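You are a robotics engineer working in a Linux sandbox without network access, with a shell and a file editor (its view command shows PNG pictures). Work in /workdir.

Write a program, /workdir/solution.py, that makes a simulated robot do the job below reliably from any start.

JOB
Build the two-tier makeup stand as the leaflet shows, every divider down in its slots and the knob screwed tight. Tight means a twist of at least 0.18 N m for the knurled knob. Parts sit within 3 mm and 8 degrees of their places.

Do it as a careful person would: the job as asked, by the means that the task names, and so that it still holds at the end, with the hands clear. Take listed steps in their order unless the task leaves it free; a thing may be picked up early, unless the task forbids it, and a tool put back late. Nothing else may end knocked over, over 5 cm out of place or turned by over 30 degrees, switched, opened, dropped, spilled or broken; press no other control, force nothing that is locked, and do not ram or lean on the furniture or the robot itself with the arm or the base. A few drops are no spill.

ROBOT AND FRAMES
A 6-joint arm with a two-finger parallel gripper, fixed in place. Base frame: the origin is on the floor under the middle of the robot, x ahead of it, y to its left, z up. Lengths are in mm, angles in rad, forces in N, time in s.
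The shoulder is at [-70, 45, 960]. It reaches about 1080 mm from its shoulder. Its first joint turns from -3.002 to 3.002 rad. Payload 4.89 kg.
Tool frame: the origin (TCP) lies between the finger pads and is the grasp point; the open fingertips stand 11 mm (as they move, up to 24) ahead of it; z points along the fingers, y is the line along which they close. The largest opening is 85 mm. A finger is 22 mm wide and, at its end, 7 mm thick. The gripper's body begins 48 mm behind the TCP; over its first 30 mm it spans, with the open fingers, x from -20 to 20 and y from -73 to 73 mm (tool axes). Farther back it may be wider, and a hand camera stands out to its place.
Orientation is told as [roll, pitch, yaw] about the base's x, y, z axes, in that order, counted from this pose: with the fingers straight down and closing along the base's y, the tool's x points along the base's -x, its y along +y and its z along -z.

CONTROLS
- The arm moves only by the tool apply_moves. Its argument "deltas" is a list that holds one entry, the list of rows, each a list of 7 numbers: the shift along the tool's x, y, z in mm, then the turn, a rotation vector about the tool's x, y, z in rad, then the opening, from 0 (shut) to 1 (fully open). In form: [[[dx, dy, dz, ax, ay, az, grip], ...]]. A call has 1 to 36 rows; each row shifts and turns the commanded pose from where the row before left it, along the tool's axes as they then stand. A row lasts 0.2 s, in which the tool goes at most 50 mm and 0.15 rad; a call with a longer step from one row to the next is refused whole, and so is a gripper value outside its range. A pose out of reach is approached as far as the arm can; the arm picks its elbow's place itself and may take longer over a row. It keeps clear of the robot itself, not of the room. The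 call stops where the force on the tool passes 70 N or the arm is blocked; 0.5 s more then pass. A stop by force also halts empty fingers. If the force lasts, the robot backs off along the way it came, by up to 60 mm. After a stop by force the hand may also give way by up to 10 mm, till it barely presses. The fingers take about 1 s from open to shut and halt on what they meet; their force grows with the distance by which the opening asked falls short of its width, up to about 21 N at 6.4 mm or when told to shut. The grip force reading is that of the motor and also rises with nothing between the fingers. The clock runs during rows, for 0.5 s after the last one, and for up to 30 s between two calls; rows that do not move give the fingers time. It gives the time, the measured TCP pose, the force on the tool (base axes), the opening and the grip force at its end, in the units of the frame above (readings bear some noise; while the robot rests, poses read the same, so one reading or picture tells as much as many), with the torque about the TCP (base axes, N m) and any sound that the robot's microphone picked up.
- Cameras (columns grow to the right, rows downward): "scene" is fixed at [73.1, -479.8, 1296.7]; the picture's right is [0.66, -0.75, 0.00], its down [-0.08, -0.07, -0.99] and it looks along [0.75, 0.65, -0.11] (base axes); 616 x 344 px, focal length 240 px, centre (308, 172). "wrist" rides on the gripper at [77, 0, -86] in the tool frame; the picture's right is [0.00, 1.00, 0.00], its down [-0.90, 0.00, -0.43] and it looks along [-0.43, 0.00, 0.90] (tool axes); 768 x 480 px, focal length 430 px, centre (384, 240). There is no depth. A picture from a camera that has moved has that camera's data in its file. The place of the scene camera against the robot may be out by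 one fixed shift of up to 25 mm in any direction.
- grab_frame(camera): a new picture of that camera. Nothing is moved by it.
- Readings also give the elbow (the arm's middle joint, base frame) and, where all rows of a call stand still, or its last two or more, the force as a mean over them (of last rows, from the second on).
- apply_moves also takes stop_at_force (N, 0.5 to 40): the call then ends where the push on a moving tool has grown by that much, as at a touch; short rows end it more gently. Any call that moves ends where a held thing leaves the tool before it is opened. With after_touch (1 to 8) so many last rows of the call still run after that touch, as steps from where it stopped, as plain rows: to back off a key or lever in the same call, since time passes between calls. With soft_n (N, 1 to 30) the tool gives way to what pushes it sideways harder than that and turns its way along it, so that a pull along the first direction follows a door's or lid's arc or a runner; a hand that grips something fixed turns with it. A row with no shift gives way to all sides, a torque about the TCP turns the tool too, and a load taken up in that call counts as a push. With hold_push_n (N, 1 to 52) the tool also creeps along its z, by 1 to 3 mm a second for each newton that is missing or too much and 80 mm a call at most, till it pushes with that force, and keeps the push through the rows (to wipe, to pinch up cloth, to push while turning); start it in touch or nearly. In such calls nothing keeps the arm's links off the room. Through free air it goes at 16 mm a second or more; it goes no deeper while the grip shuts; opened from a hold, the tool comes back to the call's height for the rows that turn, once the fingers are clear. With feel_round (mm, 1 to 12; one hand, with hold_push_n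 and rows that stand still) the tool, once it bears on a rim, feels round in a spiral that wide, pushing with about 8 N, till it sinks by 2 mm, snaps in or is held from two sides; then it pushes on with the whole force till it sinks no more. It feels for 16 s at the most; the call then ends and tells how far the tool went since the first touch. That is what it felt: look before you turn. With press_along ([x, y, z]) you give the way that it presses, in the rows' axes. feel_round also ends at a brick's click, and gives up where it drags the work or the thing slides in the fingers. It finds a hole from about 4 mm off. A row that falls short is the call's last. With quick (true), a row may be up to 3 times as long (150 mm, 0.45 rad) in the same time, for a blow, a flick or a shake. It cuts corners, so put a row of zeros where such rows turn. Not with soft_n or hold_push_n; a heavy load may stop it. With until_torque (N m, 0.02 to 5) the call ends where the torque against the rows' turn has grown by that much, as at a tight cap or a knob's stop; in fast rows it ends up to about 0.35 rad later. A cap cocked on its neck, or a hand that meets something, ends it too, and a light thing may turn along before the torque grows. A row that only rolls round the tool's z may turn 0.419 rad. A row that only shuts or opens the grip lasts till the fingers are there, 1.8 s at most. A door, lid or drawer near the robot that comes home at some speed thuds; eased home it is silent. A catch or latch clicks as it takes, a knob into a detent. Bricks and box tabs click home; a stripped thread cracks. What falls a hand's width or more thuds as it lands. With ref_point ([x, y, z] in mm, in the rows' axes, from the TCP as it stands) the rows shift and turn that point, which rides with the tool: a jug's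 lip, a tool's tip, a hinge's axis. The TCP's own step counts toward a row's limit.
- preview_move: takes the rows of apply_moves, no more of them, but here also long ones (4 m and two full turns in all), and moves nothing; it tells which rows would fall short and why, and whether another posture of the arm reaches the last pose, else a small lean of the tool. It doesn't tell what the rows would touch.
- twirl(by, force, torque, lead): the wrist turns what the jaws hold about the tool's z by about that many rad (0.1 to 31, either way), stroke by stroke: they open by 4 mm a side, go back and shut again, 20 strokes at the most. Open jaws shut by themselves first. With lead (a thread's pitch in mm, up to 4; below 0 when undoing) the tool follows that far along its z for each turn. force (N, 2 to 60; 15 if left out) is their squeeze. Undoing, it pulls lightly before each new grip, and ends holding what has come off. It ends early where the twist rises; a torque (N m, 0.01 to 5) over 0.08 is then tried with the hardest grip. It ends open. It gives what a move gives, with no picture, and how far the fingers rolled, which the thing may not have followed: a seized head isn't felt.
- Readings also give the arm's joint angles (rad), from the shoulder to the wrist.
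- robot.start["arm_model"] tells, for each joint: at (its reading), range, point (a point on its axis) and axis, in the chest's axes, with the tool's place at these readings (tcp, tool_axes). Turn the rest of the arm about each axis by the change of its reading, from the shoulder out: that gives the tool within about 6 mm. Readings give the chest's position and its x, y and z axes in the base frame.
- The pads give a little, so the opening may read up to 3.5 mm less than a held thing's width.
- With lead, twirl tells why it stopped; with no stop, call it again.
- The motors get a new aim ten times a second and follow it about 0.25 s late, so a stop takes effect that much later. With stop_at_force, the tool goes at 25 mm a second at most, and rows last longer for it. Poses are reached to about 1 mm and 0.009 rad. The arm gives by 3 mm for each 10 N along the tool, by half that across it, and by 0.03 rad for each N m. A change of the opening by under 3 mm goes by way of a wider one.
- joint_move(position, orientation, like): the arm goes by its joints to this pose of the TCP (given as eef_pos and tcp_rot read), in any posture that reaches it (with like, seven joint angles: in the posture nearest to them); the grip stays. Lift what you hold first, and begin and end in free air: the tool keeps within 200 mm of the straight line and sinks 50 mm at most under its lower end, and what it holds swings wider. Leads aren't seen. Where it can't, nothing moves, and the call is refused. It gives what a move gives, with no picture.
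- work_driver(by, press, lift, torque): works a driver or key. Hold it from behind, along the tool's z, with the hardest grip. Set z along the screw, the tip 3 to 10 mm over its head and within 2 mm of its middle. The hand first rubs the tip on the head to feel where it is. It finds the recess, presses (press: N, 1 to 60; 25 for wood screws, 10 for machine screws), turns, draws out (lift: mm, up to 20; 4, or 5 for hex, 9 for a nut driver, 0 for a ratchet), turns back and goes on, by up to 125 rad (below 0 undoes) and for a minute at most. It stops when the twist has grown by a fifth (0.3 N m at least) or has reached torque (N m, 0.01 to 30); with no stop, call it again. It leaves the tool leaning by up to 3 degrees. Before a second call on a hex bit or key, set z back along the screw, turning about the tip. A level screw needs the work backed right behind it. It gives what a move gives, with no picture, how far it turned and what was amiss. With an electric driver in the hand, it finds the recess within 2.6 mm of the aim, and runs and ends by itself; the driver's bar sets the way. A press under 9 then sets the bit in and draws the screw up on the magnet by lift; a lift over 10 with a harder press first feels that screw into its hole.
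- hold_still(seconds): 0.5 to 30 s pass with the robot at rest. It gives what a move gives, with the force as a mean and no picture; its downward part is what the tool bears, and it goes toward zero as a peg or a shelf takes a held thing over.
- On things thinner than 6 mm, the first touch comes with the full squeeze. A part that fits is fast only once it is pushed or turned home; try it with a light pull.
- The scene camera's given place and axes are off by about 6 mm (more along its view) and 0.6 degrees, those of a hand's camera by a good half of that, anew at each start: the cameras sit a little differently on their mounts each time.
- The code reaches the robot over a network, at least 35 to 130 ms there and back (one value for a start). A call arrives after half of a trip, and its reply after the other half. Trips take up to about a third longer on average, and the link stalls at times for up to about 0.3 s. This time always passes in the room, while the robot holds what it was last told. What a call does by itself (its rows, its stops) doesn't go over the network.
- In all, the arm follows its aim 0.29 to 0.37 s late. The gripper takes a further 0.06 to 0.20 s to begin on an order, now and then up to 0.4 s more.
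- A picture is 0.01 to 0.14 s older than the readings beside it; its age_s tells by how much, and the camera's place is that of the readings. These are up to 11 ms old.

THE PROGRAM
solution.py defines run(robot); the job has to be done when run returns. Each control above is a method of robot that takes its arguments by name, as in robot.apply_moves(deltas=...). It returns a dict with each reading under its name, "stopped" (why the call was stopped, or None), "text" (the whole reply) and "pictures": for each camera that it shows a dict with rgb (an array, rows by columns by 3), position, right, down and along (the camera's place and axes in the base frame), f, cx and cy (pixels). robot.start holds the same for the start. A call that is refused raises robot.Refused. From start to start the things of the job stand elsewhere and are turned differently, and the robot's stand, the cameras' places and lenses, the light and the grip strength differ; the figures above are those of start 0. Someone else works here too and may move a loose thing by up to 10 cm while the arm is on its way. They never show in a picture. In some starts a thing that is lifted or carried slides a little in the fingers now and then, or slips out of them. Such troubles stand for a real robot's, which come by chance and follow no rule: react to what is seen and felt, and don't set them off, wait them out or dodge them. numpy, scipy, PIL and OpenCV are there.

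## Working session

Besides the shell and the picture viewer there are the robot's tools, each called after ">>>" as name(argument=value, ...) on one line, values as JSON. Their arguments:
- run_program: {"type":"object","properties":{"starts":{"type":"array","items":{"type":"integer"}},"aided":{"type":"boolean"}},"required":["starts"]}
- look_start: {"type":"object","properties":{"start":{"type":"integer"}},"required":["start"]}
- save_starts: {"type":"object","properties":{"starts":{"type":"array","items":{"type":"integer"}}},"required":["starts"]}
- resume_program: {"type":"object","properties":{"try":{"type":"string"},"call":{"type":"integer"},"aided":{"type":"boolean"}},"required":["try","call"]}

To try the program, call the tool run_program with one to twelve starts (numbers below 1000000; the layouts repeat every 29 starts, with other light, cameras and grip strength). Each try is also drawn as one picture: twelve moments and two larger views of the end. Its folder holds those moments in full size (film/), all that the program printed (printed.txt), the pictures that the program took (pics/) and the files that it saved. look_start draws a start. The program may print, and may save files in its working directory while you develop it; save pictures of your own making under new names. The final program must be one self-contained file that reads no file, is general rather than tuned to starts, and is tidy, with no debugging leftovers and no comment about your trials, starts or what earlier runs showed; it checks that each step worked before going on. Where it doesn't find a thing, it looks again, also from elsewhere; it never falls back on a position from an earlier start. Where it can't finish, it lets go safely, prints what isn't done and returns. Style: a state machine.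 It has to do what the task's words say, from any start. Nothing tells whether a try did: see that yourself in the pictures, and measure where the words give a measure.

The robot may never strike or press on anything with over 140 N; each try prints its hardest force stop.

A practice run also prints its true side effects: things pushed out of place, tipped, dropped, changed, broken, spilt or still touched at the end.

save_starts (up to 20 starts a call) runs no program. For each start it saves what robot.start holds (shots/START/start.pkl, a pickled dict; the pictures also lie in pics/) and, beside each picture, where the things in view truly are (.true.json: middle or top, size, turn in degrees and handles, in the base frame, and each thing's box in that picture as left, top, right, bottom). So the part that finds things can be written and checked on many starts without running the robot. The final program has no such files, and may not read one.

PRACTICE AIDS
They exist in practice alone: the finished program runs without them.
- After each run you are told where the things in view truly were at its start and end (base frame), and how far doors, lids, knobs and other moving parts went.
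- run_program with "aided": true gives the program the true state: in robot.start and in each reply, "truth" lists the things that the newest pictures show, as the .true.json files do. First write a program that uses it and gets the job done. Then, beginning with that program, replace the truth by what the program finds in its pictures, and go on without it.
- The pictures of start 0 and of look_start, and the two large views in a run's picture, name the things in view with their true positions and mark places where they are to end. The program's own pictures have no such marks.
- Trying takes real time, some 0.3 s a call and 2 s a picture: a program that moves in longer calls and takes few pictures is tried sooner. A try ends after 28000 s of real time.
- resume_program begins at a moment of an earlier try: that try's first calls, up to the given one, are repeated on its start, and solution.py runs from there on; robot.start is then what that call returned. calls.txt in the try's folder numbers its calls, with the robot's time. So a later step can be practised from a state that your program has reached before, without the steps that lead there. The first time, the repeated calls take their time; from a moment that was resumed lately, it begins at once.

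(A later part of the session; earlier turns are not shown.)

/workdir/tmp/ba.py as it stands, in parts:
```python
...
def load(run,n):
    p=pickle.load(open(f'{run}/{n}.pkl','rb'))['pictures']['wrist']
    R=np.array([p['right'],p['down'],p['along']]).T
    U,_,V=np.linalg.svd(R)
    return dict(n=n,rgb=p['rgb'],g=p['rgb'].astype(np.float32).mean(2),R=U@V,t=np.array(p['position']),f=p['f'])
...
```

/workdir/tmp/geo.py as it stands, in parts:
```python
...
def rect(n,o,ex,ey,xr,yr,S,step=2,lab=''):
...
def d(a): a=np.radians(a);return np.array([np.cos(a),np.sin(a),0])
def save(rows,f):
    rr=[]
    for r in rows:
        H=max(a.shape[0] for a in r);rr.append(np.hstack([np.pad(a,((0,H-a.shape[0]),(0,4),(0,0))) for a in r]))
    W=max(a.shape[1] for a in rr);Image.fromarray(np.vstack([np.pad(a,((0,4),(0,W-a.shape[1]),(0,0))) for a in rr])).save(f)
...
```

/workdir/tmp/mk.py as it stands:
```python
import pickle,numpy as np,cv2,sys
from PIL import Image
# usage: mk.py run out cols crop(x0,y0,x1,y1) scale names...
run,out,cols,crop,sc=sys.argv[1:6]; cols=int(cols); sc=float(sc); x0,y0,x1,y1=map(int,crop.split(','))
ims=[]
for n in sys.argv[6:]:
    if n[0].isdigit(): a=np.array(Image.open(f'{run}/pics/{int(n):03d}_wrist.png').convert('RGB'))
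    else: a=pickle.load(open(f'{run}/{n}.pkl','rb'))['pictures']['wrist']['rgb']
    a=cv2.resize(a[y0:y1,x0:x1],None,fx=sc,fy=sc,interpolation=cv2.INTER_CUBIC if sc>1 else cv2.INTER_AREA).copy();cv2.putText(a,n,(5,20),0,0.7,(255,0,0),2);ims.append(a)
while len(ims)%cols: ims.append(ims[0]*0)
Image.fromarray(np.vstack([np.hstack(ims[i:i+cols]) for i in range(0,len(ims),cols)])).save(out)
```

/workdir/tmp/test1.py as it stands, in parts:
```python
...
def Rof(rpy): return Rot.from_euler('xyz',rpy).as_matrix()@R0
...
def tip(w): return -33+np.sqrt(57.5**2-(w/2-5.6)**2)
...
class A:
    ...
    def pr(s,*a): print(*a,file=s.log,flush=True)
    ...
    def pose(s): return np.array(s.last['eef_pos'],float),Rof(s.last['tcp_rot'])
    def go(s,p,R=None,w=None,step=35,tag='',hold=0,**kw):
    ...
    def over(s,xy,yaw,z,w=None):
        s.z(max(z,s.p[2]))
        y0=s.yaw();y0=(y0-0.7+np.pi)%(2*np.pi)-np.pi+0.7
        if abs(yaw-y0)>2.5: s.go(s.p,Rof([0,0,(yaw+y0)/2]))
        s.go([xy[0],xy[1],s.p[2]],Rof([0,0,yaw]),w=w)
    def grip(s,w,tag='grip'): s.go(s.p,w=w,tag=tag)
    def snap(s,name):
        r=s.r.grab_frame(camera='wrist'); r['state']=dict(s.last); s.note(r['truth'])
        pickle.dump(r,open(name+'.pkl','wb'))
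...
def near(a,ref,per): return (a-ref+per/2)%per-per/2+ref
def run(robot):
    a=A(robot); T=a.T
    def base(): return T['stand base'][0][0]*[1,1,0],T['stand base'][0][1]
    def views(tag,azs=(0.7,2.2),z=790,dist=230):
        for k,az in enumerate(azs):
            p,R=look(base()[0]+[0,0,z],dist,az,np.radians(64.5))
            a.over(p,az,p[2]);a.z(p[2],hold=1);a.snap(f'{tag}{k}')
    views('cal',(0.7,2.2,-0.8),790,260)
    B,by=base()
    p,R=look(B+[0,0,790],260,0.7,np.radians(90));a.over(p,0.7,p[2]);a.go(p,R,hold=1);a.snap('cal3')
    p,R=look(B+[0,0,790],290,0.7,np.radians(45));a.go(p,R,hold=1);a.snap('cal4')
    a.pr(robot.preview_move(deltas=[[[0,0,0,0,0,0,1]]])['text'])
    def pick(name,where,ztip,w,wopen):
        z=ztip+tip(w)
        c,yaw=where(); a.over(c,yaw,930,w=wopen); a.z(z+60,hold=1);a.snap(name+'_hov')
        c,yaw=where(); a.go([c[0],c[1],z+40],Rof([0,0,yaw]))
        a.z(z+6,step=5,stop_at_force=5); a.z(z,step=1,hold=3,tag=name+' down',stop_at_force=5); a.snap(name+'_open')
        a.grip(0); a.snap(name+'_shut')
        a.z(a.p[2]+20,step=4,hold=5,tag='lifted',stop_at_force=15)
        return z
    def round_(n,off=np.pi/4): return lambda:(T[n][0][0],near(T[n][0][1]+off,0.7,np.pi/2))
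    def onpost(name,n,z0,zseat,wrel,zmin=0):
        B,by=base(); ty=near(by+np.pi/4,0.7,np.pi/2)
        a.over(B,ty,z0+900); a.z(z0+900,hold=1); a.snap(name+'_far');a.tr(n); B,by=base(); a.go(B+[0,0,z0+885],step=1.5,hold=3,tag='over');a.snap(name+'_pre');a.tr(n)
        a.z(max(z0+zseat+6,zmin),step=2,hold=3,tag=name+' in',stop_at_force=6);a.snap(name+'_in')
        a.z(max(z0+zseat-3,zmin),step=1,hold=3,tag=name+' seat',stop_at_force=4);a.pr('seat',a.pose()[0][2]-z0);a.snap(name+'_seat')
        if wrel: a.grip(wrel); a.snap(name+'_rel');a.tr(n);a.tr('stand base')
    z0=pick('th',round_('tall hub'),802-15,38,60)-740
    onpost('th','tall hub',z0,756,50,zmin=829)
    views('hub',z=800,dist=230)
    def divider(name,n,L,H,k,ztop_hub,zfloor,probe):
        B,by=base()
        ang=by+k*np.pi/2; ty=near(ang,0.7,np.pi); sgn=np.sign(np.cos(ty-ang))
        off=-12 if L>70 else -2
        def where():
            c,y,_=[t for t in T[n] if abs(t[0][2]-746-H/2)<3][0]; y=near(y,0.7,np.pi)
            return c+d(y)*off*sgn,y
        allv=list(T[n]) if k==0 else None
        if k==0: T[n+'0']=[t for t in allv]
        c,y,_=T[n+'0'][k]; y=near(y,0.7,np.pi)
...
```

```bash
cd /workdir; python3 - <<'E'
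import pickle,glob
for n in ['td1_shut','td1_pre','td2_open','td2_shut','td2_pre','td2_fail']:
    r=pickle.load(open(f'runs/011_start26/{n}.pkl','rb'))
    print(n,r['state']['eef_pos'],'state:',[(t['centre'],t['yaw'],t['tilt']) for t in r['state'].get('truth',[]) if t['name']=='tall divider'],'pic:',[(t['centre'],t['yaw'],t['tilt']) for t in r['truth'] if t['name']=='tall divider'])
print(r['truth'][0], r['pictures']['wrist'].keys())
E
python3 tmp/mk.py runs/011_start26 tmp/a.png 6 330,40,440,480 2 td0_shut td0_pre td1_shut td1_pre td2_shut td2_pre; grep -n 'td2 down' -A6 runs/011_start26/log.txt | cut -c1-200
```

```text
td1_shut [267.3, 750.8, 810.5] state: [([269.0, 763.0, 776.0], 81.0, 0), ([304.0, 757.0, 776.0], 81.0, 0), ([340.0, 751.0, 776.0], 81.0, 0)] pic: [([269.0, 763.0, 776.0], 81.0, 0), ([304.0, 757.0, 776.0], 81.0, 0), ([340.0, 751.0, 776.0], 81.0, 0)]
td1_pre [459.7, 593.9, 884.4] state: [([468.0, 603.0, 850.0], 46.0, 0), ([305.0, 757.0, 776.0], 81.0, 0), ([340.0, 751.0, 776.0], 81.0, 0)] pic: [([468.0, 529.0, 786.0], -44.0, 0), ([468.0, 603.0, 850.0], 46.0, 0), ([340.0, 751.0, 776.0], 81.0, 0)]
td2_open [306.4, 769.7, 810.8] state: [([305.0, 757.0, 776.0], 81.0, 0), ([340.0, 751.0, 776.0], 81.0, 0)] pic: [([305.0, 757.0, 776.0], 81.0, 0), ([340.0, 751.0, 776.0], 81.0, 0)]
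td2_shut [306.4, 769.7, 810.8] state: [([304.0, 757.0, 776.0], 81.0, 0), ([340.0, 751.0, 776.0], 81.0, 0)] pic: [([304.0, 757.0, 776.0], 81.0, 0), ([340.0, 751.0, 776.0], 81.0, 0)]
td2_pre [401.4, 593.8, 883.5] state: [([393.0, 602.0, 845.0], -44.0, 4), ([340.0, 751.0, 776.0], 81.0, 0)] pic: [([467.0, 604.0, 786.0], 46.0, 0), ([393.0, 602.0, 845.0], -44.0, 4)]
td2_fail [401.4, 594.0, 884.4] state: [([467.0, 604.0, 786.0], 46.0, 0), ([393.0, 602.0, 846.0], -44.0, 4)] pic: [([467.0, 604.0, 786.0], 46.0, 0), ([393.0, 602.0, 846.0], -44.0, 4)]
{'name': 'stand base', 'centre': [430.0, 566.0, 811.0], 'size': [196.0, 196.0, 142.0], 'yaw': -44.0, 'tilt': 0, 'foot_top_z': [740.0, 882.0]} dict_keys(['position', 'right', 'down', 'along', 'f', 'cx', 'cy', 'age_s', 'rgb'])
45:191 td2 down [305.88 768.85 810.39] err [0.52 0.85 0.41] F [0.18, 0.11, 0.01] M [-0.01, 0.02, 0.02] w 22.0 0.0 None []
46-193 grip [305.88 768.85 810.39] err [0.52 0.85 0.41] F [0.08, -0.12, 0.0] M [0.0, -0.02, 0.0] w 4.1 26.0 None []
47-196 lifted [305.88 768.85 830.39] err [1.42 0.45 1.01] F [0.03, 0.29, -0.23] M [0.01, -0.03, -0.02] w 4.1 26.2 None []
48-205 over [400.87 594.13 884.39] err [ 0.53 -0.33 -0.89] F [-0.12, 0.0, 0.18] M [0.0, -0.01, -0.01] w 4.1 26.1 None []
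49-      truth tall divider [([467.0, 604.0, 786.0], 46, 0), ([393.0, 602.0, 845.0], -44, 4)]
50-208  [400.87 594.13 879.39] err [ 0.53 -0.23  4.11] F [-0.3, 0.2, 0.6] M [-0.02, -0.02, 0.02] w 4.1 25.9 stopped in row 3: the force on the tool changed by as much as was asked; the commanded pose 
51-   try 0 lat 0.13 -> 0.20 rad -0.55 z 1.11 [-0.3, 0.2, 0.6] [-0.02, -0.02, 0.02]
```

View /workdir/tmp/a.png

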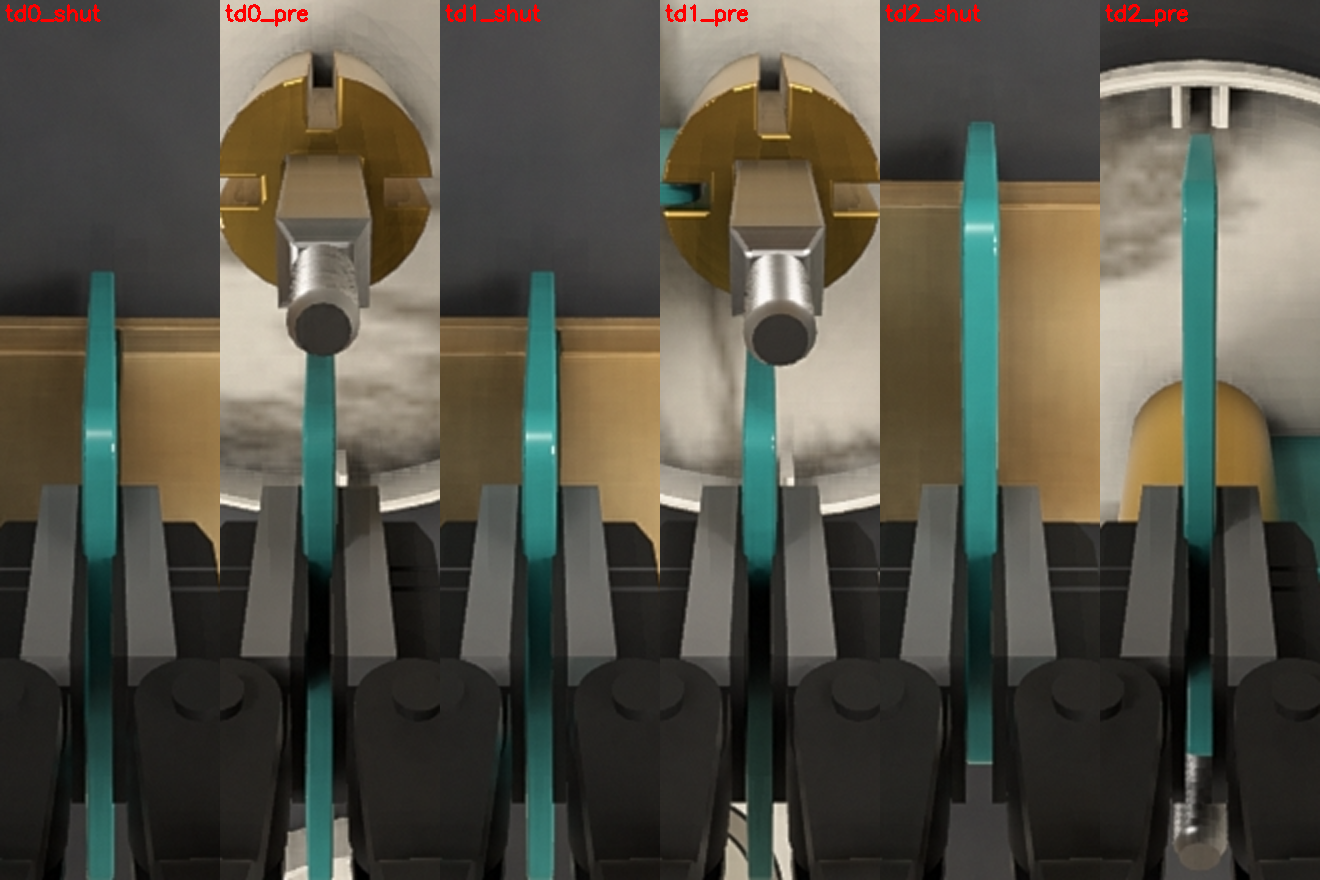

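```bash
cd /workdir; python3 - <<'E'
s=open('tmp/test1.py').read()
s=s[:s.index('def run(robot)')]
s+='''
def run(robot):
    a=A(robot); T=a.T
    jobs=[]
    for n,zt,w,wo in (('tall hub',784,38,60),('tall divider',784,4,22),('upper tier',747,22,44),('short hub',748,38,60),('short divider',764,4,22),('top disc',742,50,70),('knurled knob',748,30,50)):
        for t in T.get(n,[])[:3]:
            if np.hypot(t[0][0]-60,t[0][1])<880: jobs.append((n,t[0],zt,w,wo))
    B=T['stand base'][0][0]; ref=np.arctan2(B[1],B[0]-60)
    def get(n,c,tr=None):
        L=[t for t in (tr or a.last['truth']) if t['name']==n]
        return min(L,key=lambda t:np.linalg.norm(np.array(t['centre'])-c)) if L else None
    for j,(n,c,zt,w,wo) in enumerate(jobs):
        z=zt+tip(w); a.over(c,ref,930,w=wo); a.z(z+80,hold=1); a.snap('h%d'%j); a.z(z+60); t=get(n,c)
        if t is None: a.pr('unseen',n); continue
        if np.linalg.norm(np.array(t['centre'])-c)>3: a.pr('MOVED',n,c,t['centre'],t['yaw']); a.z(z+80,hold=10); t=get(n,np.array(t['centre']))
        c=np.array(t['centre']); y=near(np.radians(t['yaw']),ref,np.pi) if w==4 else near(np.radians(t['yaw']+45),ref,np.pi/2)
        a.p,_=a.pose(); a.go([c[0],c[1],z+40],Rof([0,0,y]),step=10); a.z(z+4,step=8,stop_at_force=10); a.z(z,step=2,stop_at_force=10); a.grip(0,tag=''); a.snap('g%d'%j)
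        home=a.p.copy(); p,R=a.pose(); t=get(n,c); rel=R.T@(np.array(t['centre'])-p); t0=a.last['clock']; tilt=t['tilt']
        a.pr('%.0f'%t0,'took',n,a.last['opening'],a.last['grasp_force'])
        lost=False
        zz=z+165; mid=np.array([B[0],B[1],zz])
        for k,(q,st) in enumerate((([*home[:2],z+20],4),([*home[:2],z+80],20),([*home[:2],zz],30),((mid+[*home[:2],zz])/2,30),(mid,30),(mid-[0,0,10],1),(mid,5),([*home[:2],zz],30),([*home[:2],z+40],30))):
            a.go(q,step=st); p,R=a.pose(); t=get(n,p+R@rel); r=R.T@(np.array(t['centre'])-p)
            if np.linalg.norm(r-rel)>1.8 or t['tilt']!=tilt or a.last['stopped']:
                a.pr('  SLIP seg',k,'t+%.1f'%(a.last['clock']-t0),'d',r-rel,'tilt',t['tilt'],'at',t['centre'],'tcp',p,'w',a.last['opening'],a.last['stopped'],a.last['text'][-150:] if np.linalg.norm(r-rel)>25 else ''); a.snap('slip%d_%d'%(j,k))
                if np.linalg.norm(r-rel)>25:
                    a.go(a.p,hold=10); a.pr('   rests',get(n,np.array(t['centre']))); lost=True; break
                rel,tilt=r,t['tilt']
        if not lost:
            a.go(home+[0,0,20],step=5); a.go(home,step=2,stop_at_force=6)
        a.grip(wo if w>4 else 14,tag=''); a.z(a.p[2]+40,step=10)
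'''
open('solution.py','w').write(s)
E
```

```text
(no output)
```

>>> run_program(starts=[26,55,3,7,8,11,16,18,19,21,23,28], aided=true)

```text
start 26: the program ran to its end; ended at 300 s after 204 calls; force stops 0; side effects: none; picture: runs/014_start26/film.png
truly, at the start (base frame, mm): stand base middle [430.0, 566.0, 811.0], turned -44.0 degrees; tall hub middle [253.0, 516.0, 771.0], turned 58.0 degrees; short hub middle [351.0, 436.0, 755.0], turned 40.0 degrees; upper tier middle [682.0, 356.0, 749.0], turned -64.0 degrees; tall divider middle [233.0, 769.0, 776.0], turned 81.0 degrees; tall divider middle [269.0, 763.0, 776.0], turned 81.0 degrees; tall divider middle [304.0, 757.0, 776.0], turned 81.0 degrees; tall divider middle [340.0, 751.0, 776.0], turned 81.0 degrees; short divider middle [724.0, 587.0, 766.0], turned 34.0 degrees; short divider middle [744.0, 557.0, 766.0], turned 34.0 degrees; short divider middle [764.0, 527.0, 766.0], turned 34.0 degrees; short divider middle [784.0, 497.0, 766.0], turned 34.0 degrees; top disc middle [506.0, 715.0, 744.0], turned 113.0 degrees; knurled knob middle [195.0, 605.0, 752.0], turned 159.0 degrees; divider holder middle [287.0, 760.0, 749.0], turned -9.0 degrees
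truly, at the end (base frame, mm): stand base middle [430.0, 566.0, 811.0], turned -44.0 degrees; tall hub middle [254.0, 517.0, 771.0], turned 58.0 degrees; short hub middle [350.0, 436.0, 755.0], turned 40.0 degrees; upper tier middle [683.0, 357.0, 749.0], turned -64.0 degrees; tall divider middle [234.0, 768.0, 776.0], turned 81.0 degrees; knurled knob middle [195.0, 605.0, 752.0], turned 159.0 degrees; divider holder middle [287.0, 760.0, 749.0], turned -9.0 degrees

start 55: the program ran to its end; ended at 316 s after 211 calls; force stops 0; side effects: none; picture: runs/014_start55/film.png
truly, at the start (base frame, mm): stand base middle [430.0, 566.0, 811.0], turned -44.0 degrees; tall hub middle [253.0, 516.0, 771.0], turned 58.0 degrees; short hub middle [351.0, 436.0, 755.0], turned 40.0 degrees; upper tier middle [682.0, 356.0, 749.0], turned -64.0 degrees; tall divider middle [234.0, 769.0, 776.0], turned 81.0 degrees; tall divider middle [269.0, 763.0, 776.0], turned 81.0 degrees; tall divider middle [305.0, 757.0, 776.0], turned 81.0 degrees; tall divider middle [340.0, 751.0, 776.0], turned 81.0 degrees; short divider middle [724.0, 586.0, 766.0], turned 34.0 degrees; short divider middle [744.0, 557.0, 766.0], turned 34.0 degrees; short divider middle [764.0, 527.0, 766.0], turned 34.0 degrees; short divider middle [785.0, 497.0, 766.0], turned 34.0 degrees; top disc middle [507.0, 714.0, 744.0], turned 113.0 degrees; knurled knob middle [196.0, 605.0, 752.0], turned 159.0 degrees
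truly, at the end (base frame, mm): stand base middle [430.0, 566.0, 811.0], turned -44.0 degrees; tall hub middle [254.0, 515.0, 771.0], turned 58.0 degrees; short hub middle [351.0, 437.0, 755.0], turned 40.0 degrees; upper tier middle [682.0, 356.0, 749.0], turned -64.0 degrees; tall divider middle [234.0, 769.0, 776.0], turned 81.0 degrees; tall divider middle [269.0, 763.0, 776.0], turned 81.0 degrees; tall divider middle [304.0, 756.0, 776.0], turned 81.0 degrees; tall divider middle [340.0, 751.0, 776.0], turned 81.0 degrees; short divider middle [724.0, 587.0, 766.0], turned 34.0 degrees; short divider middle [744.0, 557.0, 766.0], turned 34.0 degrees; short divider middle [765.0, 528.0, 766.0], turned 34.0 degrees; short divider middle [785.0, 497.0, 766.0], turned 34.0 degrees; top disc middle [508.0, 714.0, 744.0], turned 113.0 degrees; knurled knob middle [196.0, 604.0, 752.0], turned 159.0 degrees; divider holder middle [287.0, 760.0, 749.0], turned -9.0 degrees

start 3: the program ran to its end; ended at 282 s after 186 calls; force stops 0; side effects: none; picture: runs/014_start3/film.png
truly, at the start (base frame, mm): stand base middle [496.0, 658.0, 811.0], turned 44.0 degrees; tall hub middle [520.0, 474.0, 771.0], turned -51.0 degrees; short hub middle [255.0, 464.0, 755.0], turned 153.0 degrees; upper tier middle [684.0, 367.0, 749.0], turned 46.0 degrees; tall divider middle [160.0, 741.0, 776.0], turned 75.0 degrees; short divider middle [705.0, 565.0, 766.0], turned 32.0 degrees; short divider middle [724.0, 534.0, 766.0], turned 32.0 degrees; short divider middle [743.0, 504.0, 766.0], turned 32.0 degrees; short divider middle [762.0, 473.0, 766.0], turned 32.0 degrees; top disc middle [392.0, 517.0, 744.0], turned -137.0 degrees; knurled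 knob middle [449.0, 837.0, 752.0], turned -95.0 degrees
truly, at the end (base frame, mm): stand base middle [496.0, 658.0, 811.0], turned 44.0 degrees; tall hub middle [519.0, 474.0, 771.0], turned -51.0 degrees; short hub middle [255.0, 464.0, 755.0], turned 153.0 degrees; upper tier middle [686.0, 367.0, 749.0], turned 46.0 degrees; tall divider middle [154.0, 742.0, 776.0], turned 75.0 degrees; short divider middle [705.0, 564.0, 766.0], turned 32.0 degrees; short divider middle [723.0, 535.0, 766.0], turned 32.0 degrees; short divider middle [743.0, 505.0, 766.0], turned 32.0 degrees; short divider middle [762.0, 474.0, 766.0], turned 32.0 degrees; top disc middle [391.0, 518.0, 744.0], turned -137.0 degrees; divider holder middle [209.0, 728.0, 749.0], turned -15.0 degrees; divider holder middle [733.0, 520.0, 749.0], turned -58.0 degrees; leaflet middle [708.0, 773.0, 873.0], turned -45.0 degrees

start 7: the program ran to its end; ended at 316 s after 207 calls; force stops 0; side effects: none; picture: runs/014_start7/film.png
truly, at the start (base frame, mm): stand base middle [446.0, 584.0, 811.0], turned -43.0 degrees; tall hub middle [252.0, 717.0, 771.0], turned -85.0 degrees; short hub middle [537.0, 434.0, 755.0], turned 140.0 degrees; upper tier middle [636.0, 309.0, 749.0], turned 26.0 degrees; tall divider middle [254.0, 866.0, 776.0], turned 38.0 degrees; tall divider middle [276.0, 838.0, 776.0], turned 38.0 degrees; tall divider middle [298.0, 809.0, 776.0], turned 38.0 degrees; tall divider middle [321.0, 781.0, 776.0], turned 38.0 degrees; short divider middle [713.0, 544.0, 766.0], turned 32.0 degrees; short divider middle [732.0, 513.0, 766.0], turned 32.0 degrees; short divider middle [752.0, 483.0, 766.0], turned 32.0 degrees; short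 divider middle [771.0, 452.0, 766.0], turned 32.0 degrees; top disc middle [372.0, 906.0, 744.0], turned -150.0 degrees; knurled knob middle [282.0, 556.0, 752.0], turned 145.0 degrees
truly, at the end (base frame, mm): stand base middle [446.0, 584.0, 811.0], turned -43.0 degrees; tall hub middle [250.0, 718.0, 771.0], turned -85.0 degrees; short hub middle [535.0, 433.0, 755.0], turned 140.0 degrees; upper tier middle [635.0, 310.0, 749.0], turned 26.0 degrees; tall divider middle [253.0, 867.0, 776.0], turned 38.0 degrees; tall divider middle [277.0, 837.0, 776.0], turned 38.0 degrees; tall divider middle [298.0, 810.0, 776.0], turned 38.0 degrees; tall divider middle [320.0, 782.0, 776.0], turned 38.0 degrees; short divider middle [712.0, 547.0, 766.0], turned 32.0 degrees; short divider middle [732.0, 516.0, 766.0], turned 32.0 degrees; short divider middle [750.0, 485.0, 766.0], turned 32.0 degrees; short divider middle [769.0, 455.0, 766.0], turned 32.0 degrees; top disc middle [372.0, 906.0, 744.0], turned -150.0 degrees; knurled knob middle [282.0, 557.0, 752.0], turned 145.0 degrees; divider holder middle [286.0, 825.0, 749.0], turned -52.0 degrees

start 8: the program ran to its end; ended at 299 s after 184 calls; force stops 0; side effects: none; picture: runs/014_start8/film.png
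truly, at the start (base frame, mm): stand base middle [437.0, 627.0, 811.0], turned -77.0 degrees; tall hub middle [479.0, 416.0, 771.0], turned 18.0 degrees; short hub middle [305.0, 502.0, 755.0], turned 110.0 degrees; upper tier middle [706.0, 280.0, 749.0], turned 113.0 degrees; tall divider middle [290.0, 908.0, 776.0], turned 26.0 degrees; tall divider middle [305.0, 875.0, 776.0], turned 26.0 degrees; tall divider middle [321.0, 843.0, 776.0], turned 26.0 degrees; tall divider middle [336.0, 810.0, 776.0], turned 26.0 degrees; short divider middle [593.0, 521.0, 766.0], turned 79.0 degrees; short divider middle [628.0, 514.0, 766.0], turned 79.0 degrees; short divider middle [663.0, 507.0, 766.0], turned 79.0 degrees; short divider middle [699.0, 500.0, 766.0], turned 79.0 degrees; top disc middle [182.0, 639.0, 744.0], turned -110.0 degrees; knurled knob middle [251.0, 577.0, 752.0], turned -131.0 degrees
truly, at the end (base frame, mm): stand base middle [437.0, 627.0, 811.0], turned -77.0 degrees; tall hub middle [478.0, 416.0, 771.0], turned 18.0 degrees; short hub middle [305.0, 502.0, 755.0], turned 110.0 degrees; upper tier middle [705.0, 281.0, 749.0], turned 113.0 degrees; tall divider middle [290.0, 908.0, 776.0], turned 26.0 degrees; tall divider middle [305.0, 875.0, 776.0], turned 26.0 degrees; tall divider middle [321.0, 843.0, 776.0], turned 26.0 degrees; tall divider middle [336.0, 810.0, 776.0], turned 26.0 degrees; short divider middle [591.0, 522.0, 766.0], turned 79.0 degrees; short divider middle [626.0, 514.0, 766.0], turned 79.0 degrees; short divider middle [662.0, 508.0, 766.0], turned 79.0 degrees; short divider middle [697.0, 500.0, 766.0], turned 79.0 degrees; top disc middle [182.0, 638.0, 744.0], turned -110.0 degrees; knurled knob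 middle [251.0, 577.0, 752.0], turned -131.0 degrees; divider holder middle [313.0, 859.0, 749.0], turned -64.0 degrees; divider holder middle [644.0, 511.0, 749.0], turned -11.0 degrees

start 11: the program ran to its end; ended at 259 s after 162 calls; force stops 0; side effects: none; picture: runs/014_start11/film.png
truly, at the start (base frame, mm): stand base middle [444.0, 559.0, 811.0], turned 49.0 degrees; tall hub middle [293.0, 757.0, 771.0], turned 115.0 degrees; short hub middle [246.0, 690.0, 755.0], turned -133.0 degrees; upper tier middle [647.0, 331.0, 749.0], turned -43.0 degrees; tall divider middle [132.0, 862.0, 776.0], turned 69.0 degrees; tall divider middle [166.0, 850.0, 776.0], turned 69.0 degrees; tall divider middle [200.0, 837.0, 776.0], turned 69.0 degrees; tall divider middle [233.0, 824.0, 776.0], turned 69.0 degrees; top disc middle [406.0, 732.0, 744.0], turned -129.0 degrees
truly, at the end (base frame, mm): stand base middle [444.0, 559.0, 811.0], turned 49.0 degrees; tall hub middle [292.0, 757.0, 771.0], turned 115.0 degrees; short hub middle [246.0, 691.0, 755.0], turned -133.0 degrees; upper tier middle [647.0, 332.0, 749.0], turned -43.0 degrees; tall divider middle [132.0, 862.0, 776.0], turned 69.0 degrees; tall divider middle [167.0, 849.0, 776.0], turned 69.0 degrees; tall divider middle [200.0, 836.0, 776.0], turned 69.0 degrees; tall divider middle [234.0, 824.0, 776.0], turned 69.0 degrees; top disc middle [351.0, 689.0, 744.0], turned -129.0 degrees; divider holder middle [183.0, 843.0, 749.0], turned -21.0 degrees; leaflet middle [648.0, 892.0, 873.0], turned -43.0 degrees; divider holder middle [720.0, 546.0, 749.0], turned -40.0 degrees

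start 16: the program ran to its end; ended at 347 s after 232 calls; force stops 0; side effects: none; picture: runs/014_start16/film.png
truly, at the start (base frame, mm): stand base middle [571.0, 528.0, 811.0], turned 18.0 degrees; tall hub middle [341.0, 577.0, 771.0], turned 7.0 degrees; short hub middle [428.0, 420.0, 755.0], turned -99.0 degrees; upper tier middle [721.0, 222.0, 749.0], turned -136.0 degrees; tall divider middle [315.0, 751.0, 776.0], turned 52.0 degrees; tall divider middle [343.0, 729.0, 776.0], turned 52.0 degrees; tall divider middle [372.0, 707.0, 776.0], turned 52.0 degrees; tall divider middle [400.0, 685.0, 776.0], turned 52.0 degrees; short divider middle [750.0, 422.0, 766.0], turned 59.0 degrees; short divider middle [781.0, 403.0, 766.0], turned 59.0 degrees; short divider middle [812.0, 385.0, 766.0], turned 59.0 degrees; short divider middle [843.0, 366.0, 766.0], turned 59.0 degrees; top disc middle [275.0, 653.0, 744.0], turned 65.0 degrees; knurled knob middle [415.0, 812.0, 752.0], turned 40.0 degrees; divider holder middle [358.0, 718.0, 749.0], turned -38.0 degrees
truly, at the end (base frame, mm): stand base middle [571.0, 528.0, 811.0], turned 18.0 degrees; tall hub middle [341.0, 577.0, 771.0], turned 7.0 degrees; short hub middle [429.0, 418.0, 755.0], turned -99.0 degrees; upper tier middle [722.0, 220.0, 749.0], turned -136.0 degrees; tall divider middle [314.0, 754.0, 776.0], turned 52.0 degrees; tall divider middle [342.0, 733.0, 776.0], turned 52.0 degrees; tall divider middle [369.0, 708.0, 776.0], turned 52.0 degrees; tall divider middle [398.0, 687.0, 776.0], turned 52.0 degrees; short divider middle [749.0, 422.0, 766.0], turned 59.0 degrees; short divider middle [780.0, 403.0, 766.0], turned 59.0 degrees; short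 divider middle [813.0, 386.0, 766.0], turned 59.0 degrees; short divider middle [843.0, 366.0, 766.0], turned 59.0 degrees; top disc middle [275.0, 652.0, 744.0], turned 65.0 degrees; knurled knob middle [415.0, 812.0, 752.0], turned 40.0 degrees; divider holder middle [355.0, 720.0, 749.0], turned -38.0 degrees

start 18: the program ran to its end; ended at 393 s after 255 calls; force stops 0; side effects: none; picture: runs/014_start18/film.png
truly, at the start (base frame, mm): stand base middle [468.0, 462.0, 811.0], turned 45.0 degrees; tall hub middle [569.0, 666.0, 771.0], turned 140.0 degrees; short hub middle [839.0, 294.0, 755.0], turned -178.0 degrees; upper tier middle [631.0, 313.0, 749.0], turned -54.0 degrees; tall divider middle [318.0, 806.0, 776.0], turned 52.0 degrees; tall divider middle [346.0, 784.0, 776.0], turned 52.0 degrees; tall divider middle [375.0, 762.0, 776.0], turned 52.0 degrees; tall divider middle [403.0, 740.0, 776.0], turned 52.0 degrees; short divider middle [769.0, 474.0, 766.0], turned 27.0 degrees; short divider middle [785.0, 442.0, 766.0], turned 27.0 degrees; short divider middle [802.0, 410.0, 766.0], turned 27.0 degrees; short divider middle [818.0, 378.0, 766.0], turned 27.0 degrees; top disc middle [516.0, 716.0, 744.0], turned -133.0 degrees; knurled knob middle [331.0, 580.0, 752.0], turned -114.0 degrees
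truly, at the end (base frame, mm): stand base middle [468.0, 462.0, 811.0], turned 45.0 degrees; tall hub middle [569.0, 666.0, 771.0], turned 140.0 degrees; short hub middle [840.0, 292.0, 755.0], turned -178.0 degrees; upper tier middle [630.0, 313.0, 749.0], turned -54.0 degrees; tall divider middle [318.0, 805.0, 776.0], turned 52.0 degrees; tall divider middle [348.0, 783.0, 776.0], turned 52.0 degrees; tall divider middle [376.0, 763.0, 776.0], turned 52.0 degrees; tall divider middle [403.0, 740.0, 776.0], turned 52.0 degrees; short divider middle [770.0, 474.0, 766.0], turned 27.0 degrees; short divider middle [786.0, 443.0, 766.0], turned 27.0 degrees; short divider middle [802.0, 410.0, 766.0], turned 27.0 degrees; short divider middle [818.0, 378.0, 766.0], turned 27.0 degrees; top disc middle [516.0, 716.0, 744.0], turned -133.0 degrees; knurled knob middle [331.0, 581.0, 752.0], turned -114.0 degrees; divider holder middle [360.0, 773.0, 749.0], turned -38.0 degrees; leaflet middle [702.0, 822.0, 873.0], turned -35.0 degrees

start 19: the program ran to its end; ended at 281 s after 184 calls; force stops 0; side effects: none; picture: runs/014_start19/film.png
truly, at the start (base frame, mm): stand base middle [487.0, 643.0, 811.0], turned 30.0 degrees; tall hub middle [197.0, 660.0, 771.0], turned -102.0 degrees; short hub middle [315.0, 730.0, 755.0], turned 43.0 degrees; upper tier middle [653.0, 386.0, 749.0], turned 77.0 degrees; tall divider middle [219.0, 886.0, 776.0], turned 71.0 degrees; tall divider middle [253.0, 874.0, 776.0], turned 71.0 degrees; tall divider middle [287.0, 862.0, 776.0], turned 71.0 degrees; tall divider middle [321.0, 850.0, 776.0], turned 71.0 degrees; short divider middle [686.0, 586.0, 766.0], turned 42.0 degrees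; short divider middle [710.0, 559.0, 766.0], turned 42.0 degrees; short divider middle [734.0, 533.0, 766.0], turned 42.0 degrees; short divider middle [758.0, 506.0, 766.0], turned 42.0 degrees; top disc middle [286.0, 569.0, 744.0], turned -38.0 degrees; knurled knob middle [167.0, 761.0, 752.0], turned 62.0 degrees
truly, at the end (base frame, mm): stand base middle [487.0, 643.0, 811.0], turned 30.0 degrees; tall hub middle [197.0, 661.0, 771.0], turned -102.0 degrees; short hub middle [315.0, 730.0, 755.0], turned 43.0 degrees; upper tier middle [652.0, 387.0, 749.0], turned 77.0 degrees; tall divider middle [219.0, 886.0, 776.0], turned 71.0 degrees; tall divider middle [253.0, 874.0, 776.0], turned 71.0 degrees; tall divider middle [287.0, 862.0, 776.0], turned 71.0 degrees; tall divider middle [321.0, 850.0, 776.0], turned 71.0 degrees; top disc middle [286.0, 569.0, 744.0], turned -38.0 degrees; knurled knob middle [167.0, 761.0, 752.0], turned 62.0 degrees; divider holder middle [270.0, 868.0, 749.0], turned -19.0 degrees

start 21: the program ran to its end; ended at 143 s after 93 calls; force stops 0; side effects: none; picture: runs/014_start21/film.png
truly, at the start (base frame, mm): stand base middle [549.0, 490.0, 811.0], turned 131.0 degrees; tall hub middle [395.0, 579.0, 771.0], turned -149.0 degrees; short hub middle [706.0, 379.0, 755.0], turned -120.0 degrees; upper tier middle [799.0, 240.0, 749.0], turned -129.0 degrees; tall divider middle [420.0, 850.0, 776.0], turned 53.0 degrees; tall divider middle [449.0, 828.0, 776.0], turned 53.0 degrees; tall divider middle [477.0, 807.0, 776.0], turned 53.0 degrees; tall divider middle [506.0, 785.0, 776.0], turned 53.0 degrees; top disc middle [294.0, 619.0, 744.0], turned -162.0 degrees
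truly, at the end (base frame, mm): stand base middle [549.0, 490.0, 811.0], turned 131.0 degrees; tall hub middle [393.0, 579.0, 771.0], turned -149.0 degrees; short hub middle [706.0, 380.0, 755.0], turned -120.0 degrees; upper tier middle [799.0, 243.0, 749.0], turned -129.0 degrees; tall divider middle [420.0, 850.0, 776.0], turned 53.0 degrees; tall divider middle [449.0, 828.0, 776.0], turned 53.0 degrees; tall divider middle [477.0, 807.0, 776.0], turned 53.0 degrees; tall divider middle [506.0, 785.0, 776.0], turned 53.0 degrees; top disc middle [294.0, 618.0, 744.0], turned -162.0 degrees; divider holder middle [463.0, 817.0, 749.0], turned -37.0 degrees

start 23: the program ran to its end; ended at 280 s after 186 calls; force stops 0; side effects: none; picture: runs/014_start23/film.png
truly, at the start (base frame, mm): stand base middle [513.0, 607.0, 811.0], turned -128.0 degrees; tall hub middle [259.0, 755.0, 771.0], turned 24.0 degrees; short hub middle [304.0, 609.0, 755.0], turned -48.0 degrees; upper tier middle [722.0, 287.0, 749.0], turned -126.0 degrees; tall divider middle [334.0, 956.0, 776.0], turned 22.0 degrees; tall divider middle [348.0, 923.0, 776.0], turned 22.0 degrees; tall divider middle [362.0, 890.0, 776.0], turned 22.0 degrees; tall divider middle [376.0, 856.0, 776.0], turned 22.0 degrees; short divider middle [721.0, 477.0, 766.0], turned 52.0 degrees; short divider middle [750.0, 454.0, 766.0], turned 52.0 degrees; short divider middle [778.0, 432.0, 766.0], turned 52.0 degrees; short divider middle [806.0, 410.0, 766.0], turned 52.0 degrees; top disc middle [408.0, 739.0, 744.0], turned -157.0 degrees; knurled knob middle [168.0, 841.0, 752.0], turned 133.0 degrees
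truly, at the end (base frame, mm): stand base middle [513.0, 607.0, 811.0], turned -128.0 degrees; tall hub middle [260.0, 754.0, 771.0], turned 24.0 degrees; short hub middle [306.0, 609.0, 755.0], turned -48.0 degrees; upper tier middle [721.0, 289.0, 749.0], turned -126.0 degrees; tall divider middle [334.0, 956.0, 776.0], turned 22.0 degrees; tall divider middle [348.0, 923.0, 776.0], turned 22.0 degrees; tall divider middle [362.0, 890.0, 776.0], turned 22.0 degrees; tall divider middle [376.0, 856.0, 776.0], turned 22.0 degrees; short divider middle [721.0, 474.0, 766.0], turned 52.0 degrees; short divider middle [751.0, 453.0, 766.0], turned 52.0 degrees; short divider middle [778.0, 431.0, 766.0], turned 52.0 degrees; short divider middle [807.0, 409.0, 766.0], turned 52.0 degrees; top disc middle [346.0, 703.0, 744.0], turned -158.0 degrees; knurled knob middle [169.0, 841.0, 752.0], turned 133.0 degrees; divider holder middle [355.0, 906.0, 749.0], turned -68.0 degrees

start 28: the program ran to its end; ended at 374 s after 232 calls; force stops 0; side effects: none; picture: runs/014_start28/film.png
truly, at the start (base frame, mm): stand base middle [450.0, 621.0, 811.0], turned 58.0 degrees; tall hub middle [277.0, 691.0, 771.0], turned -130.0 degrees; short hub middle [175.0, 651.0, 755.0], turned -170.0 degrees; upper tier middle [578.0, 390.0, 749.0], turned 47.0 degrees; tall divider middle [107.0, 835.0, 776.0], turned 50.0 degrees; tall divider middle [135.0, 812.0, 776.0], turned 50.0 degrees; tall divider middle [162.0, 789.0, 776.0], turned 50.0 degrees; tall divider middle [190.0, 766.0, 776.0], turned 50.0 degrees; short divider middle [654.0, 498.0, 766.0], turned 70.0 degrees; short divider middle [687.0, 486.0, 766.0], turned 70.0 degrees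; short divider middle [721.0, 474.0, 766.0], turned 70.0 degrees; short divider middle [755.0, 462.0, 766.0], turned 70.0 degrees; top disc middle [208.0, 901.0, 744.0], turned 11.0 degrees; knurled knob middle [277.0, 559.0, 752.0], turned -6.0 degrees; divider holder middle [704.0, 480.0, 749.0], turned -20.0 degrees
truly, at the end (base frame, mm): stand base middle [450.0, 621.0, 811.0], turned 58.0 degrees; tall hub middle [278.0, 691.0, 771.0], turned -130.0 degrees; short hub middle [175.0, 652.0, 755.0], turned -170.0 degrees; tall divider middle [106.0, 836.0, 776.0], turned 50.0 degrees; tall divider middle [135.0, 812.0, 776.0], turned 50.0 degrees; tall divider middle [163.0, 789.0, 776.0], turned 50.0 degrees; tall divider middle [190.0, 766.0, 776.0], turned 50.0 degrees; short divider middle [655.0, 498.0, 766.0], turned 70.0 degrees; short divider middle [688.0, 486.0, 766.0], turned 70.0 degrees; short divider middle [722.0, 474.0, 766.0], turned 70.0 degrees; short divider middle [756.0, 461.0, 766.0], turned 70.0 degrees; top disc middle [208.0, 901.0, 744.0], turned 11.0 degrees; knurled knob middle [278.0, 559.0, 752.0], turned -6.0 degrees; divider holder middle [149.0, 800.0, 749.0], turned -40.0 degrees; divider holder middle [705.0, 480.0, 749.0], turned -20.0 degrees
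```

```bash
cd /workdir; for d in runs/014_start*; do echo "== $d took $(grep -c took $d/log.txt) grip $(grep took $d/log.txt | head -1 | awk '{print $NF}')"; grep -B1 -A1 'SLIP\|MOVED\|unseen' $d/log.txt | grep -v '^--' | cut -c1-330; done
```

```text
== runs/014_start11 took 7 grip 26.3
197 took short hub 37.3 25.6
MOVED top disc [406. 732. 744.] [384.0, 714.0, 745.0] -129.0
237 took top disc 48.6 25.3
== runs/014_start16 took 10 grip 26.7
44 took tall divider 4.0 23.3
MOVED tall divider [343. 729. 776.] [340.0, 732.0, 776.0] 52.0
80 took tall divider 4.2 22.5
MOVED tall divider [372. 707. 776.] [369.0, 709.0, 776.0] 52.0
116 took tall divider 4.2 22.7
== runs/014_start18 took 11 grip 38.7
48 took tall divider 4.3 34.2
  SLIP seg 3 t+6.5 d [ 0.09 -0.07  2.4 ] tilt 0 at [393.0, 633.0, 938.0] tcp [393.1 633.  973.6] w 4.3 None 
83 took tall divider 4.0 34.9
261 took short divider 3.9 35.0
  SLIP seg 2 t+4.4 d [-0.58 -0.04  4.3 ] tilt 0 at [786.0, 442.0, 927.0] tcp [785.4 441.8 953.3] w 3.9 None 
282  [785.   442.   788.39] err [0.5  0.6  3.71] F [0.4, 0.2, -0.2] M [-0.02, -0.01, 0.0] w 3.9 35.4 stopped in row 10: the force on the tool changed by as much as was asked; the commanded pose now lies on the row's line, as far along as the tool got ["stopped in row 10: the force on the tool changed by as much as was asked; the
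== runs/014_start19 took 8 grip 43.7
== runs/014_start21 took 4 grip 22.9
120 took top disc 48.4 22.4
  SLIP seg 3 t+6.0 d [ 0.31 -0.23  4.3 ] tilt 1 at [420.0, 554.0, 905.0] tcp [420.2 553.8 927.5] w 48.4 None 
140  [294.   619.   763.13] err [ 0.1  -1.1   3.27] F [-0.7, 0.3, -0.5] M [0.02, 0.0, -0.04] w 48.4 22.6 stopped in row 10: the force on the tool changed by as much as was asked; the commanded pose now lies on the row's line, as far along as the tool got ["stopped in row 10: the force on the tool changed by as much as was asked;
== runs/014_start23 took 8 grip 24.5
49 took upper tier 23.4 24.8
  SLIP seg 8 t+17.2 d [-1.69  1.65 39.9 ] tilt 0 at [721.0, 289.0, 749.0] tcp [721.5 287.2 811.6] w 0.0 None  about the tool's z of: [2.967, -2.967]
chest position: [0.1, -0.3, 960.1]
85 took short hub 37.1 24.6
  SLIP seg 7 t+13.0 d [-0.46 -0.69  4.4 ] tilt 0 at [306.0, 610.0, 917.0] tcp [305.7 610.4 938.4] w 37.1 None 
  SLIP seg 8 t+14.7 d [0.61 0.57 4.6 ] tilt 0 at [305.0, 608.0, 788.0] tcp [305.3 609.  814. ] w 37.1 None 
103  [304.   609.   770.92] err [ 1.8   0.5  10.18] F [0.8, 0.5, -0.3] M [0.01, 0.02, -0.03] w 37.1 24.6 stopped in row 9: the force on the tool changed by as much as was asked; the commanded pose now lies on the row's line, as far along as the tool got ["stopped in row 9: the force on the tool changed by as much as was asked; t
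== runs/014_start26 took 9 grip 29.0
48 took tall divider 4.1 26.0
  SLIP seg 3 t+6.2 d [0.52 0.64 7.  ] tilt 0 at [332.0, 667.0, 934.0] tcp [332.4 667.1 972.8] w 4.1 None 
68  [233.   769.   808.39] err [ 0.7  -0.6   6.21] F [0.2, -0.2, 1.4] M [0.09, -0.05, 0.01] w 4.1 26.2 stopped in row 10: the force on the tool changed by as much as was asked; the commanded pose now lies on the row's line, as far along as the tool got ["stopped in row 10: the force on the tool changed by as much as was asked; t
116 took tall divider 3.9 25.9
  SLIP seg 0 t+1.8 d [ 0.16 -0.31  3.7 ] tilt 0 at [305.0, 756.0, 792.0] tcp [304.7 756.9 828.6] w 3.9 None 
136  [304.   757.   808.39] err [0.3  0.7  4.31] F [0.6, 0.8, 0.1] M [-0.01, 0.0, 0.02] w 3.9 26.5 stopped in row 10: the force on the tool changed by as much as was asked; the commanded pose now lies on the row's line, as far along as the tool got ["stopped in row 10: the force on the tool changed by as much as was asked; the c
152 took upper tier 23.7 29.4
  SLIP seg 2 t+4.3 d [ -0.72   1.36 162.2 ] tilt 0 at [683.0, 357.0, 752.0] tcp [683.  355.3 936.8] w 4.5 None n about the tool's z of: [3.84, -2.094]
chest position: [0.1, -0.0, 959.8]
278 took knurled knob 28.9 30.0
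  SLIP seg 7 t+13.5 d [-0.13  0.77  0.3 ] tilt 1 at [195.0, 604.0, 917.0] tcp [195.5 603.9 935.2] w 28.9 None 
== runs/014_start28 took 10 grip 31.0
350 took knurled knob 29.2 32.0
  SLIP seg 3 t+6.2 d [-0.26 -0.01  0.6 ] tilt 1 at [365.0, 590.0, 917.0] tcp [364.1 589.5 934.9] w 29.2 None 
  SLIP seg 4 t+7.9 d [-0.28  0.07 -0.  ] tilt 0 at [451.0, 621.0, 917.0] tcp [449.9 620.3 934.9] w 29.2 None 
== runs/014_start3 took 8 grip 37.4
48 took tall divider 3.9 33.8
  SLIP seg 4 t+8.0 d [-0.63 -0.66  4.09] tilt 1 at [495.0, 661.0, 936.0] tcp [495.2 662.4 973.9] w 3.9 None 
68  [160.   741.   808.39] err [-1.3   3.   18.31] F [0.0, 0.4, 1.0] M [-0.05, -0.03, 0.0] w 3.9 34.0 stopped in row 5: the force on the tool changed by as much as was asked; the commanded pose now lies on the row's line, as far along as the tool got ["stopped in row 5: the force on the tool changed by as much as was asked; the 
191 took short divider 3.9 33.7
  SLIP seg 2 t+4.3 d [0.5 0.9 1.8] tilt 0 at [723.0, 535.0, 933.0] tcp [723.5 534.5 956. ] w 3.9 None 
225 took short divider 4.0 34.3
== runs/014_start55 took 9 grip 27.1
12 took tall hub 37.1 27.1
  SLIP seg 2 t+4.5 d [0.12 0.21 4.7 ] tilt 0 at [253.0, 516.0, 931.0] tcp [252.6 515.8 971.4] w 37.1 None 
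32  [253.   516.   806.92] err [ 0.7  -0.6   4.48] F [0.5, 0.3, -0.6] M [0.0, 0.04, 0.01] w 37.1 26.7 stopped in row 10: the force on the tool changed by as much as was asked; the commanded pose now lies on the row's line, as far along as the tool got ["stopped in row 10: the force on the tool changed by as much as was asked; th
80 took tall divider 4.1 23.0
  SLIP seg 8 t+19.0 d [0.28 0.07 5.6 ] tilt 0 at [269.0, 763.0, 811.0] tcp [268.8 762.8 848. ] w 4.1 None 
104  [269.   763.   808.39] err [-0.3  -0.1   4.71] F [0.5, -0.1, 1.2] M [0.0, 0.02, 0.0] w 4.1 22.7 stopped in row 10: the force on the tool changed by as much as was asked; the commanded pose now lies on the row's line, as far along as the tool got ["stopped in row 10: the force on the tool changed by as much as was asked; the
189 took short hub 37.2 26.6
  SLIP seg 7 t+12.5 d [-0.16  0.31  4.2 ] tilt 0 at [350.0, 435.0, 916.0] tcp [350.1 435.9 935.5] w 37.2 None 
207  [351.   436.   770.92] err [0.   1.2  3.28] F [-0.3, -0.5, 0.2] M [0.02, 0.0, 0.03] w 37.2 26.8 stopped in row 10: the force on the tool changed by as much as was asked; the commanded pose now lies on the row's line, as far along as the tool got ["stopped in row 10: the force on the tool changed by as much as was asked; the
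223 took short divider 3.9 23.1
  SLIP seg 4 t+8.1 d [-0.63  0.41  2.3 ] tilt 0 at [429.0, 568.0, 928.0] tcp [428.3 567.1 953.1] w 3.9 None 
260 took top disc 48.4 26.5
== runs/014_start7 took 9 grip 34.5
== runs/014_start8 took 8 grip 24.8
```

```bash
cd /workdir; grep -n 'took upper' runs/014_start*/log.txt | cut -c1-80; python3 - <<'E'
import sys;sys.path.insert(0,'tmp')
from geo import *
import pickle,glob
U=np.array([569.9,337.57,0]);Z=[0,0,1]
a=[rect('u4',U,d(89),Z,(-18,18),(738,766),14),rect('u2',U+[0,0,757],d(89),d(179),(-16,16),(-14,14),14),rect('u3',U+[0,0,757],d(89),d(179),(-16,16),(-14,14),14)]
def crop(f,box,s):
    r=pickle.load(open(f,'rb'));print(f,r['state']['eef_pos'],r['state']['opening']);x0,y0,x1,y1=box
    return cv2.resize(r['pictures']['wrist']['rgb'][y0:y1,x0:x1],None,fx=s,fy=s,interpolation=cv2.INTER_CUBIC)
b=[crop('runs/011_start13/ut_open.pkl',(290,250,480,400),2.5),crop('runs/011_start13/ut_shut.pkl',(290,250,480,400),2.5),crop('runs/014_start26/g4.pkl',(290,250,480,400),2.5)]
save([a,b],'tmp/a.png')
E
```

```text
runs/014_start11/log.txt:5:159 took upper tier 23.8 25.9
runs/014_start16/log.txt:7:154 took upper tier 23.5 26.4
runs/014_start18/log.txt:6:155 took upper tier 23.5 38.8
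runs/014_start19/log.txt:2:52 took upper tier 23.6 44.4
runs/014_start21/log.txt:2:48 took upper tier 23.7 22.6
runs/014_start23/log.txt:2:49 took upper tier 23.4 24.8
runs/014_start26/log.txt:9:152 took upper tier 23.7 29.4
runs/014_start28/log.txt:5:164 took upper tier 23.6 31.5
runs/014_start3/log.txt:5:85 took upper tier 23.8 37.7
runs/014_start55/log.txt:9:152 took upper tier 23.6 26.6
runs/014_start7/log.txt:4:118 took upper tier 23.5 35.2
runs/014_start8/log.txt:2:50 took upper tier 23.4 24.6
runs/011_start13/ut_open.pkl [658.8, 245.4, 769.8] 44.4
runs/011_start13/ut_shut.pkl [658.8, 245.4, 769.9] 23.6
runs/014_start26/g4.pkl [682.3, 355.3, 771.6] 23.7
```

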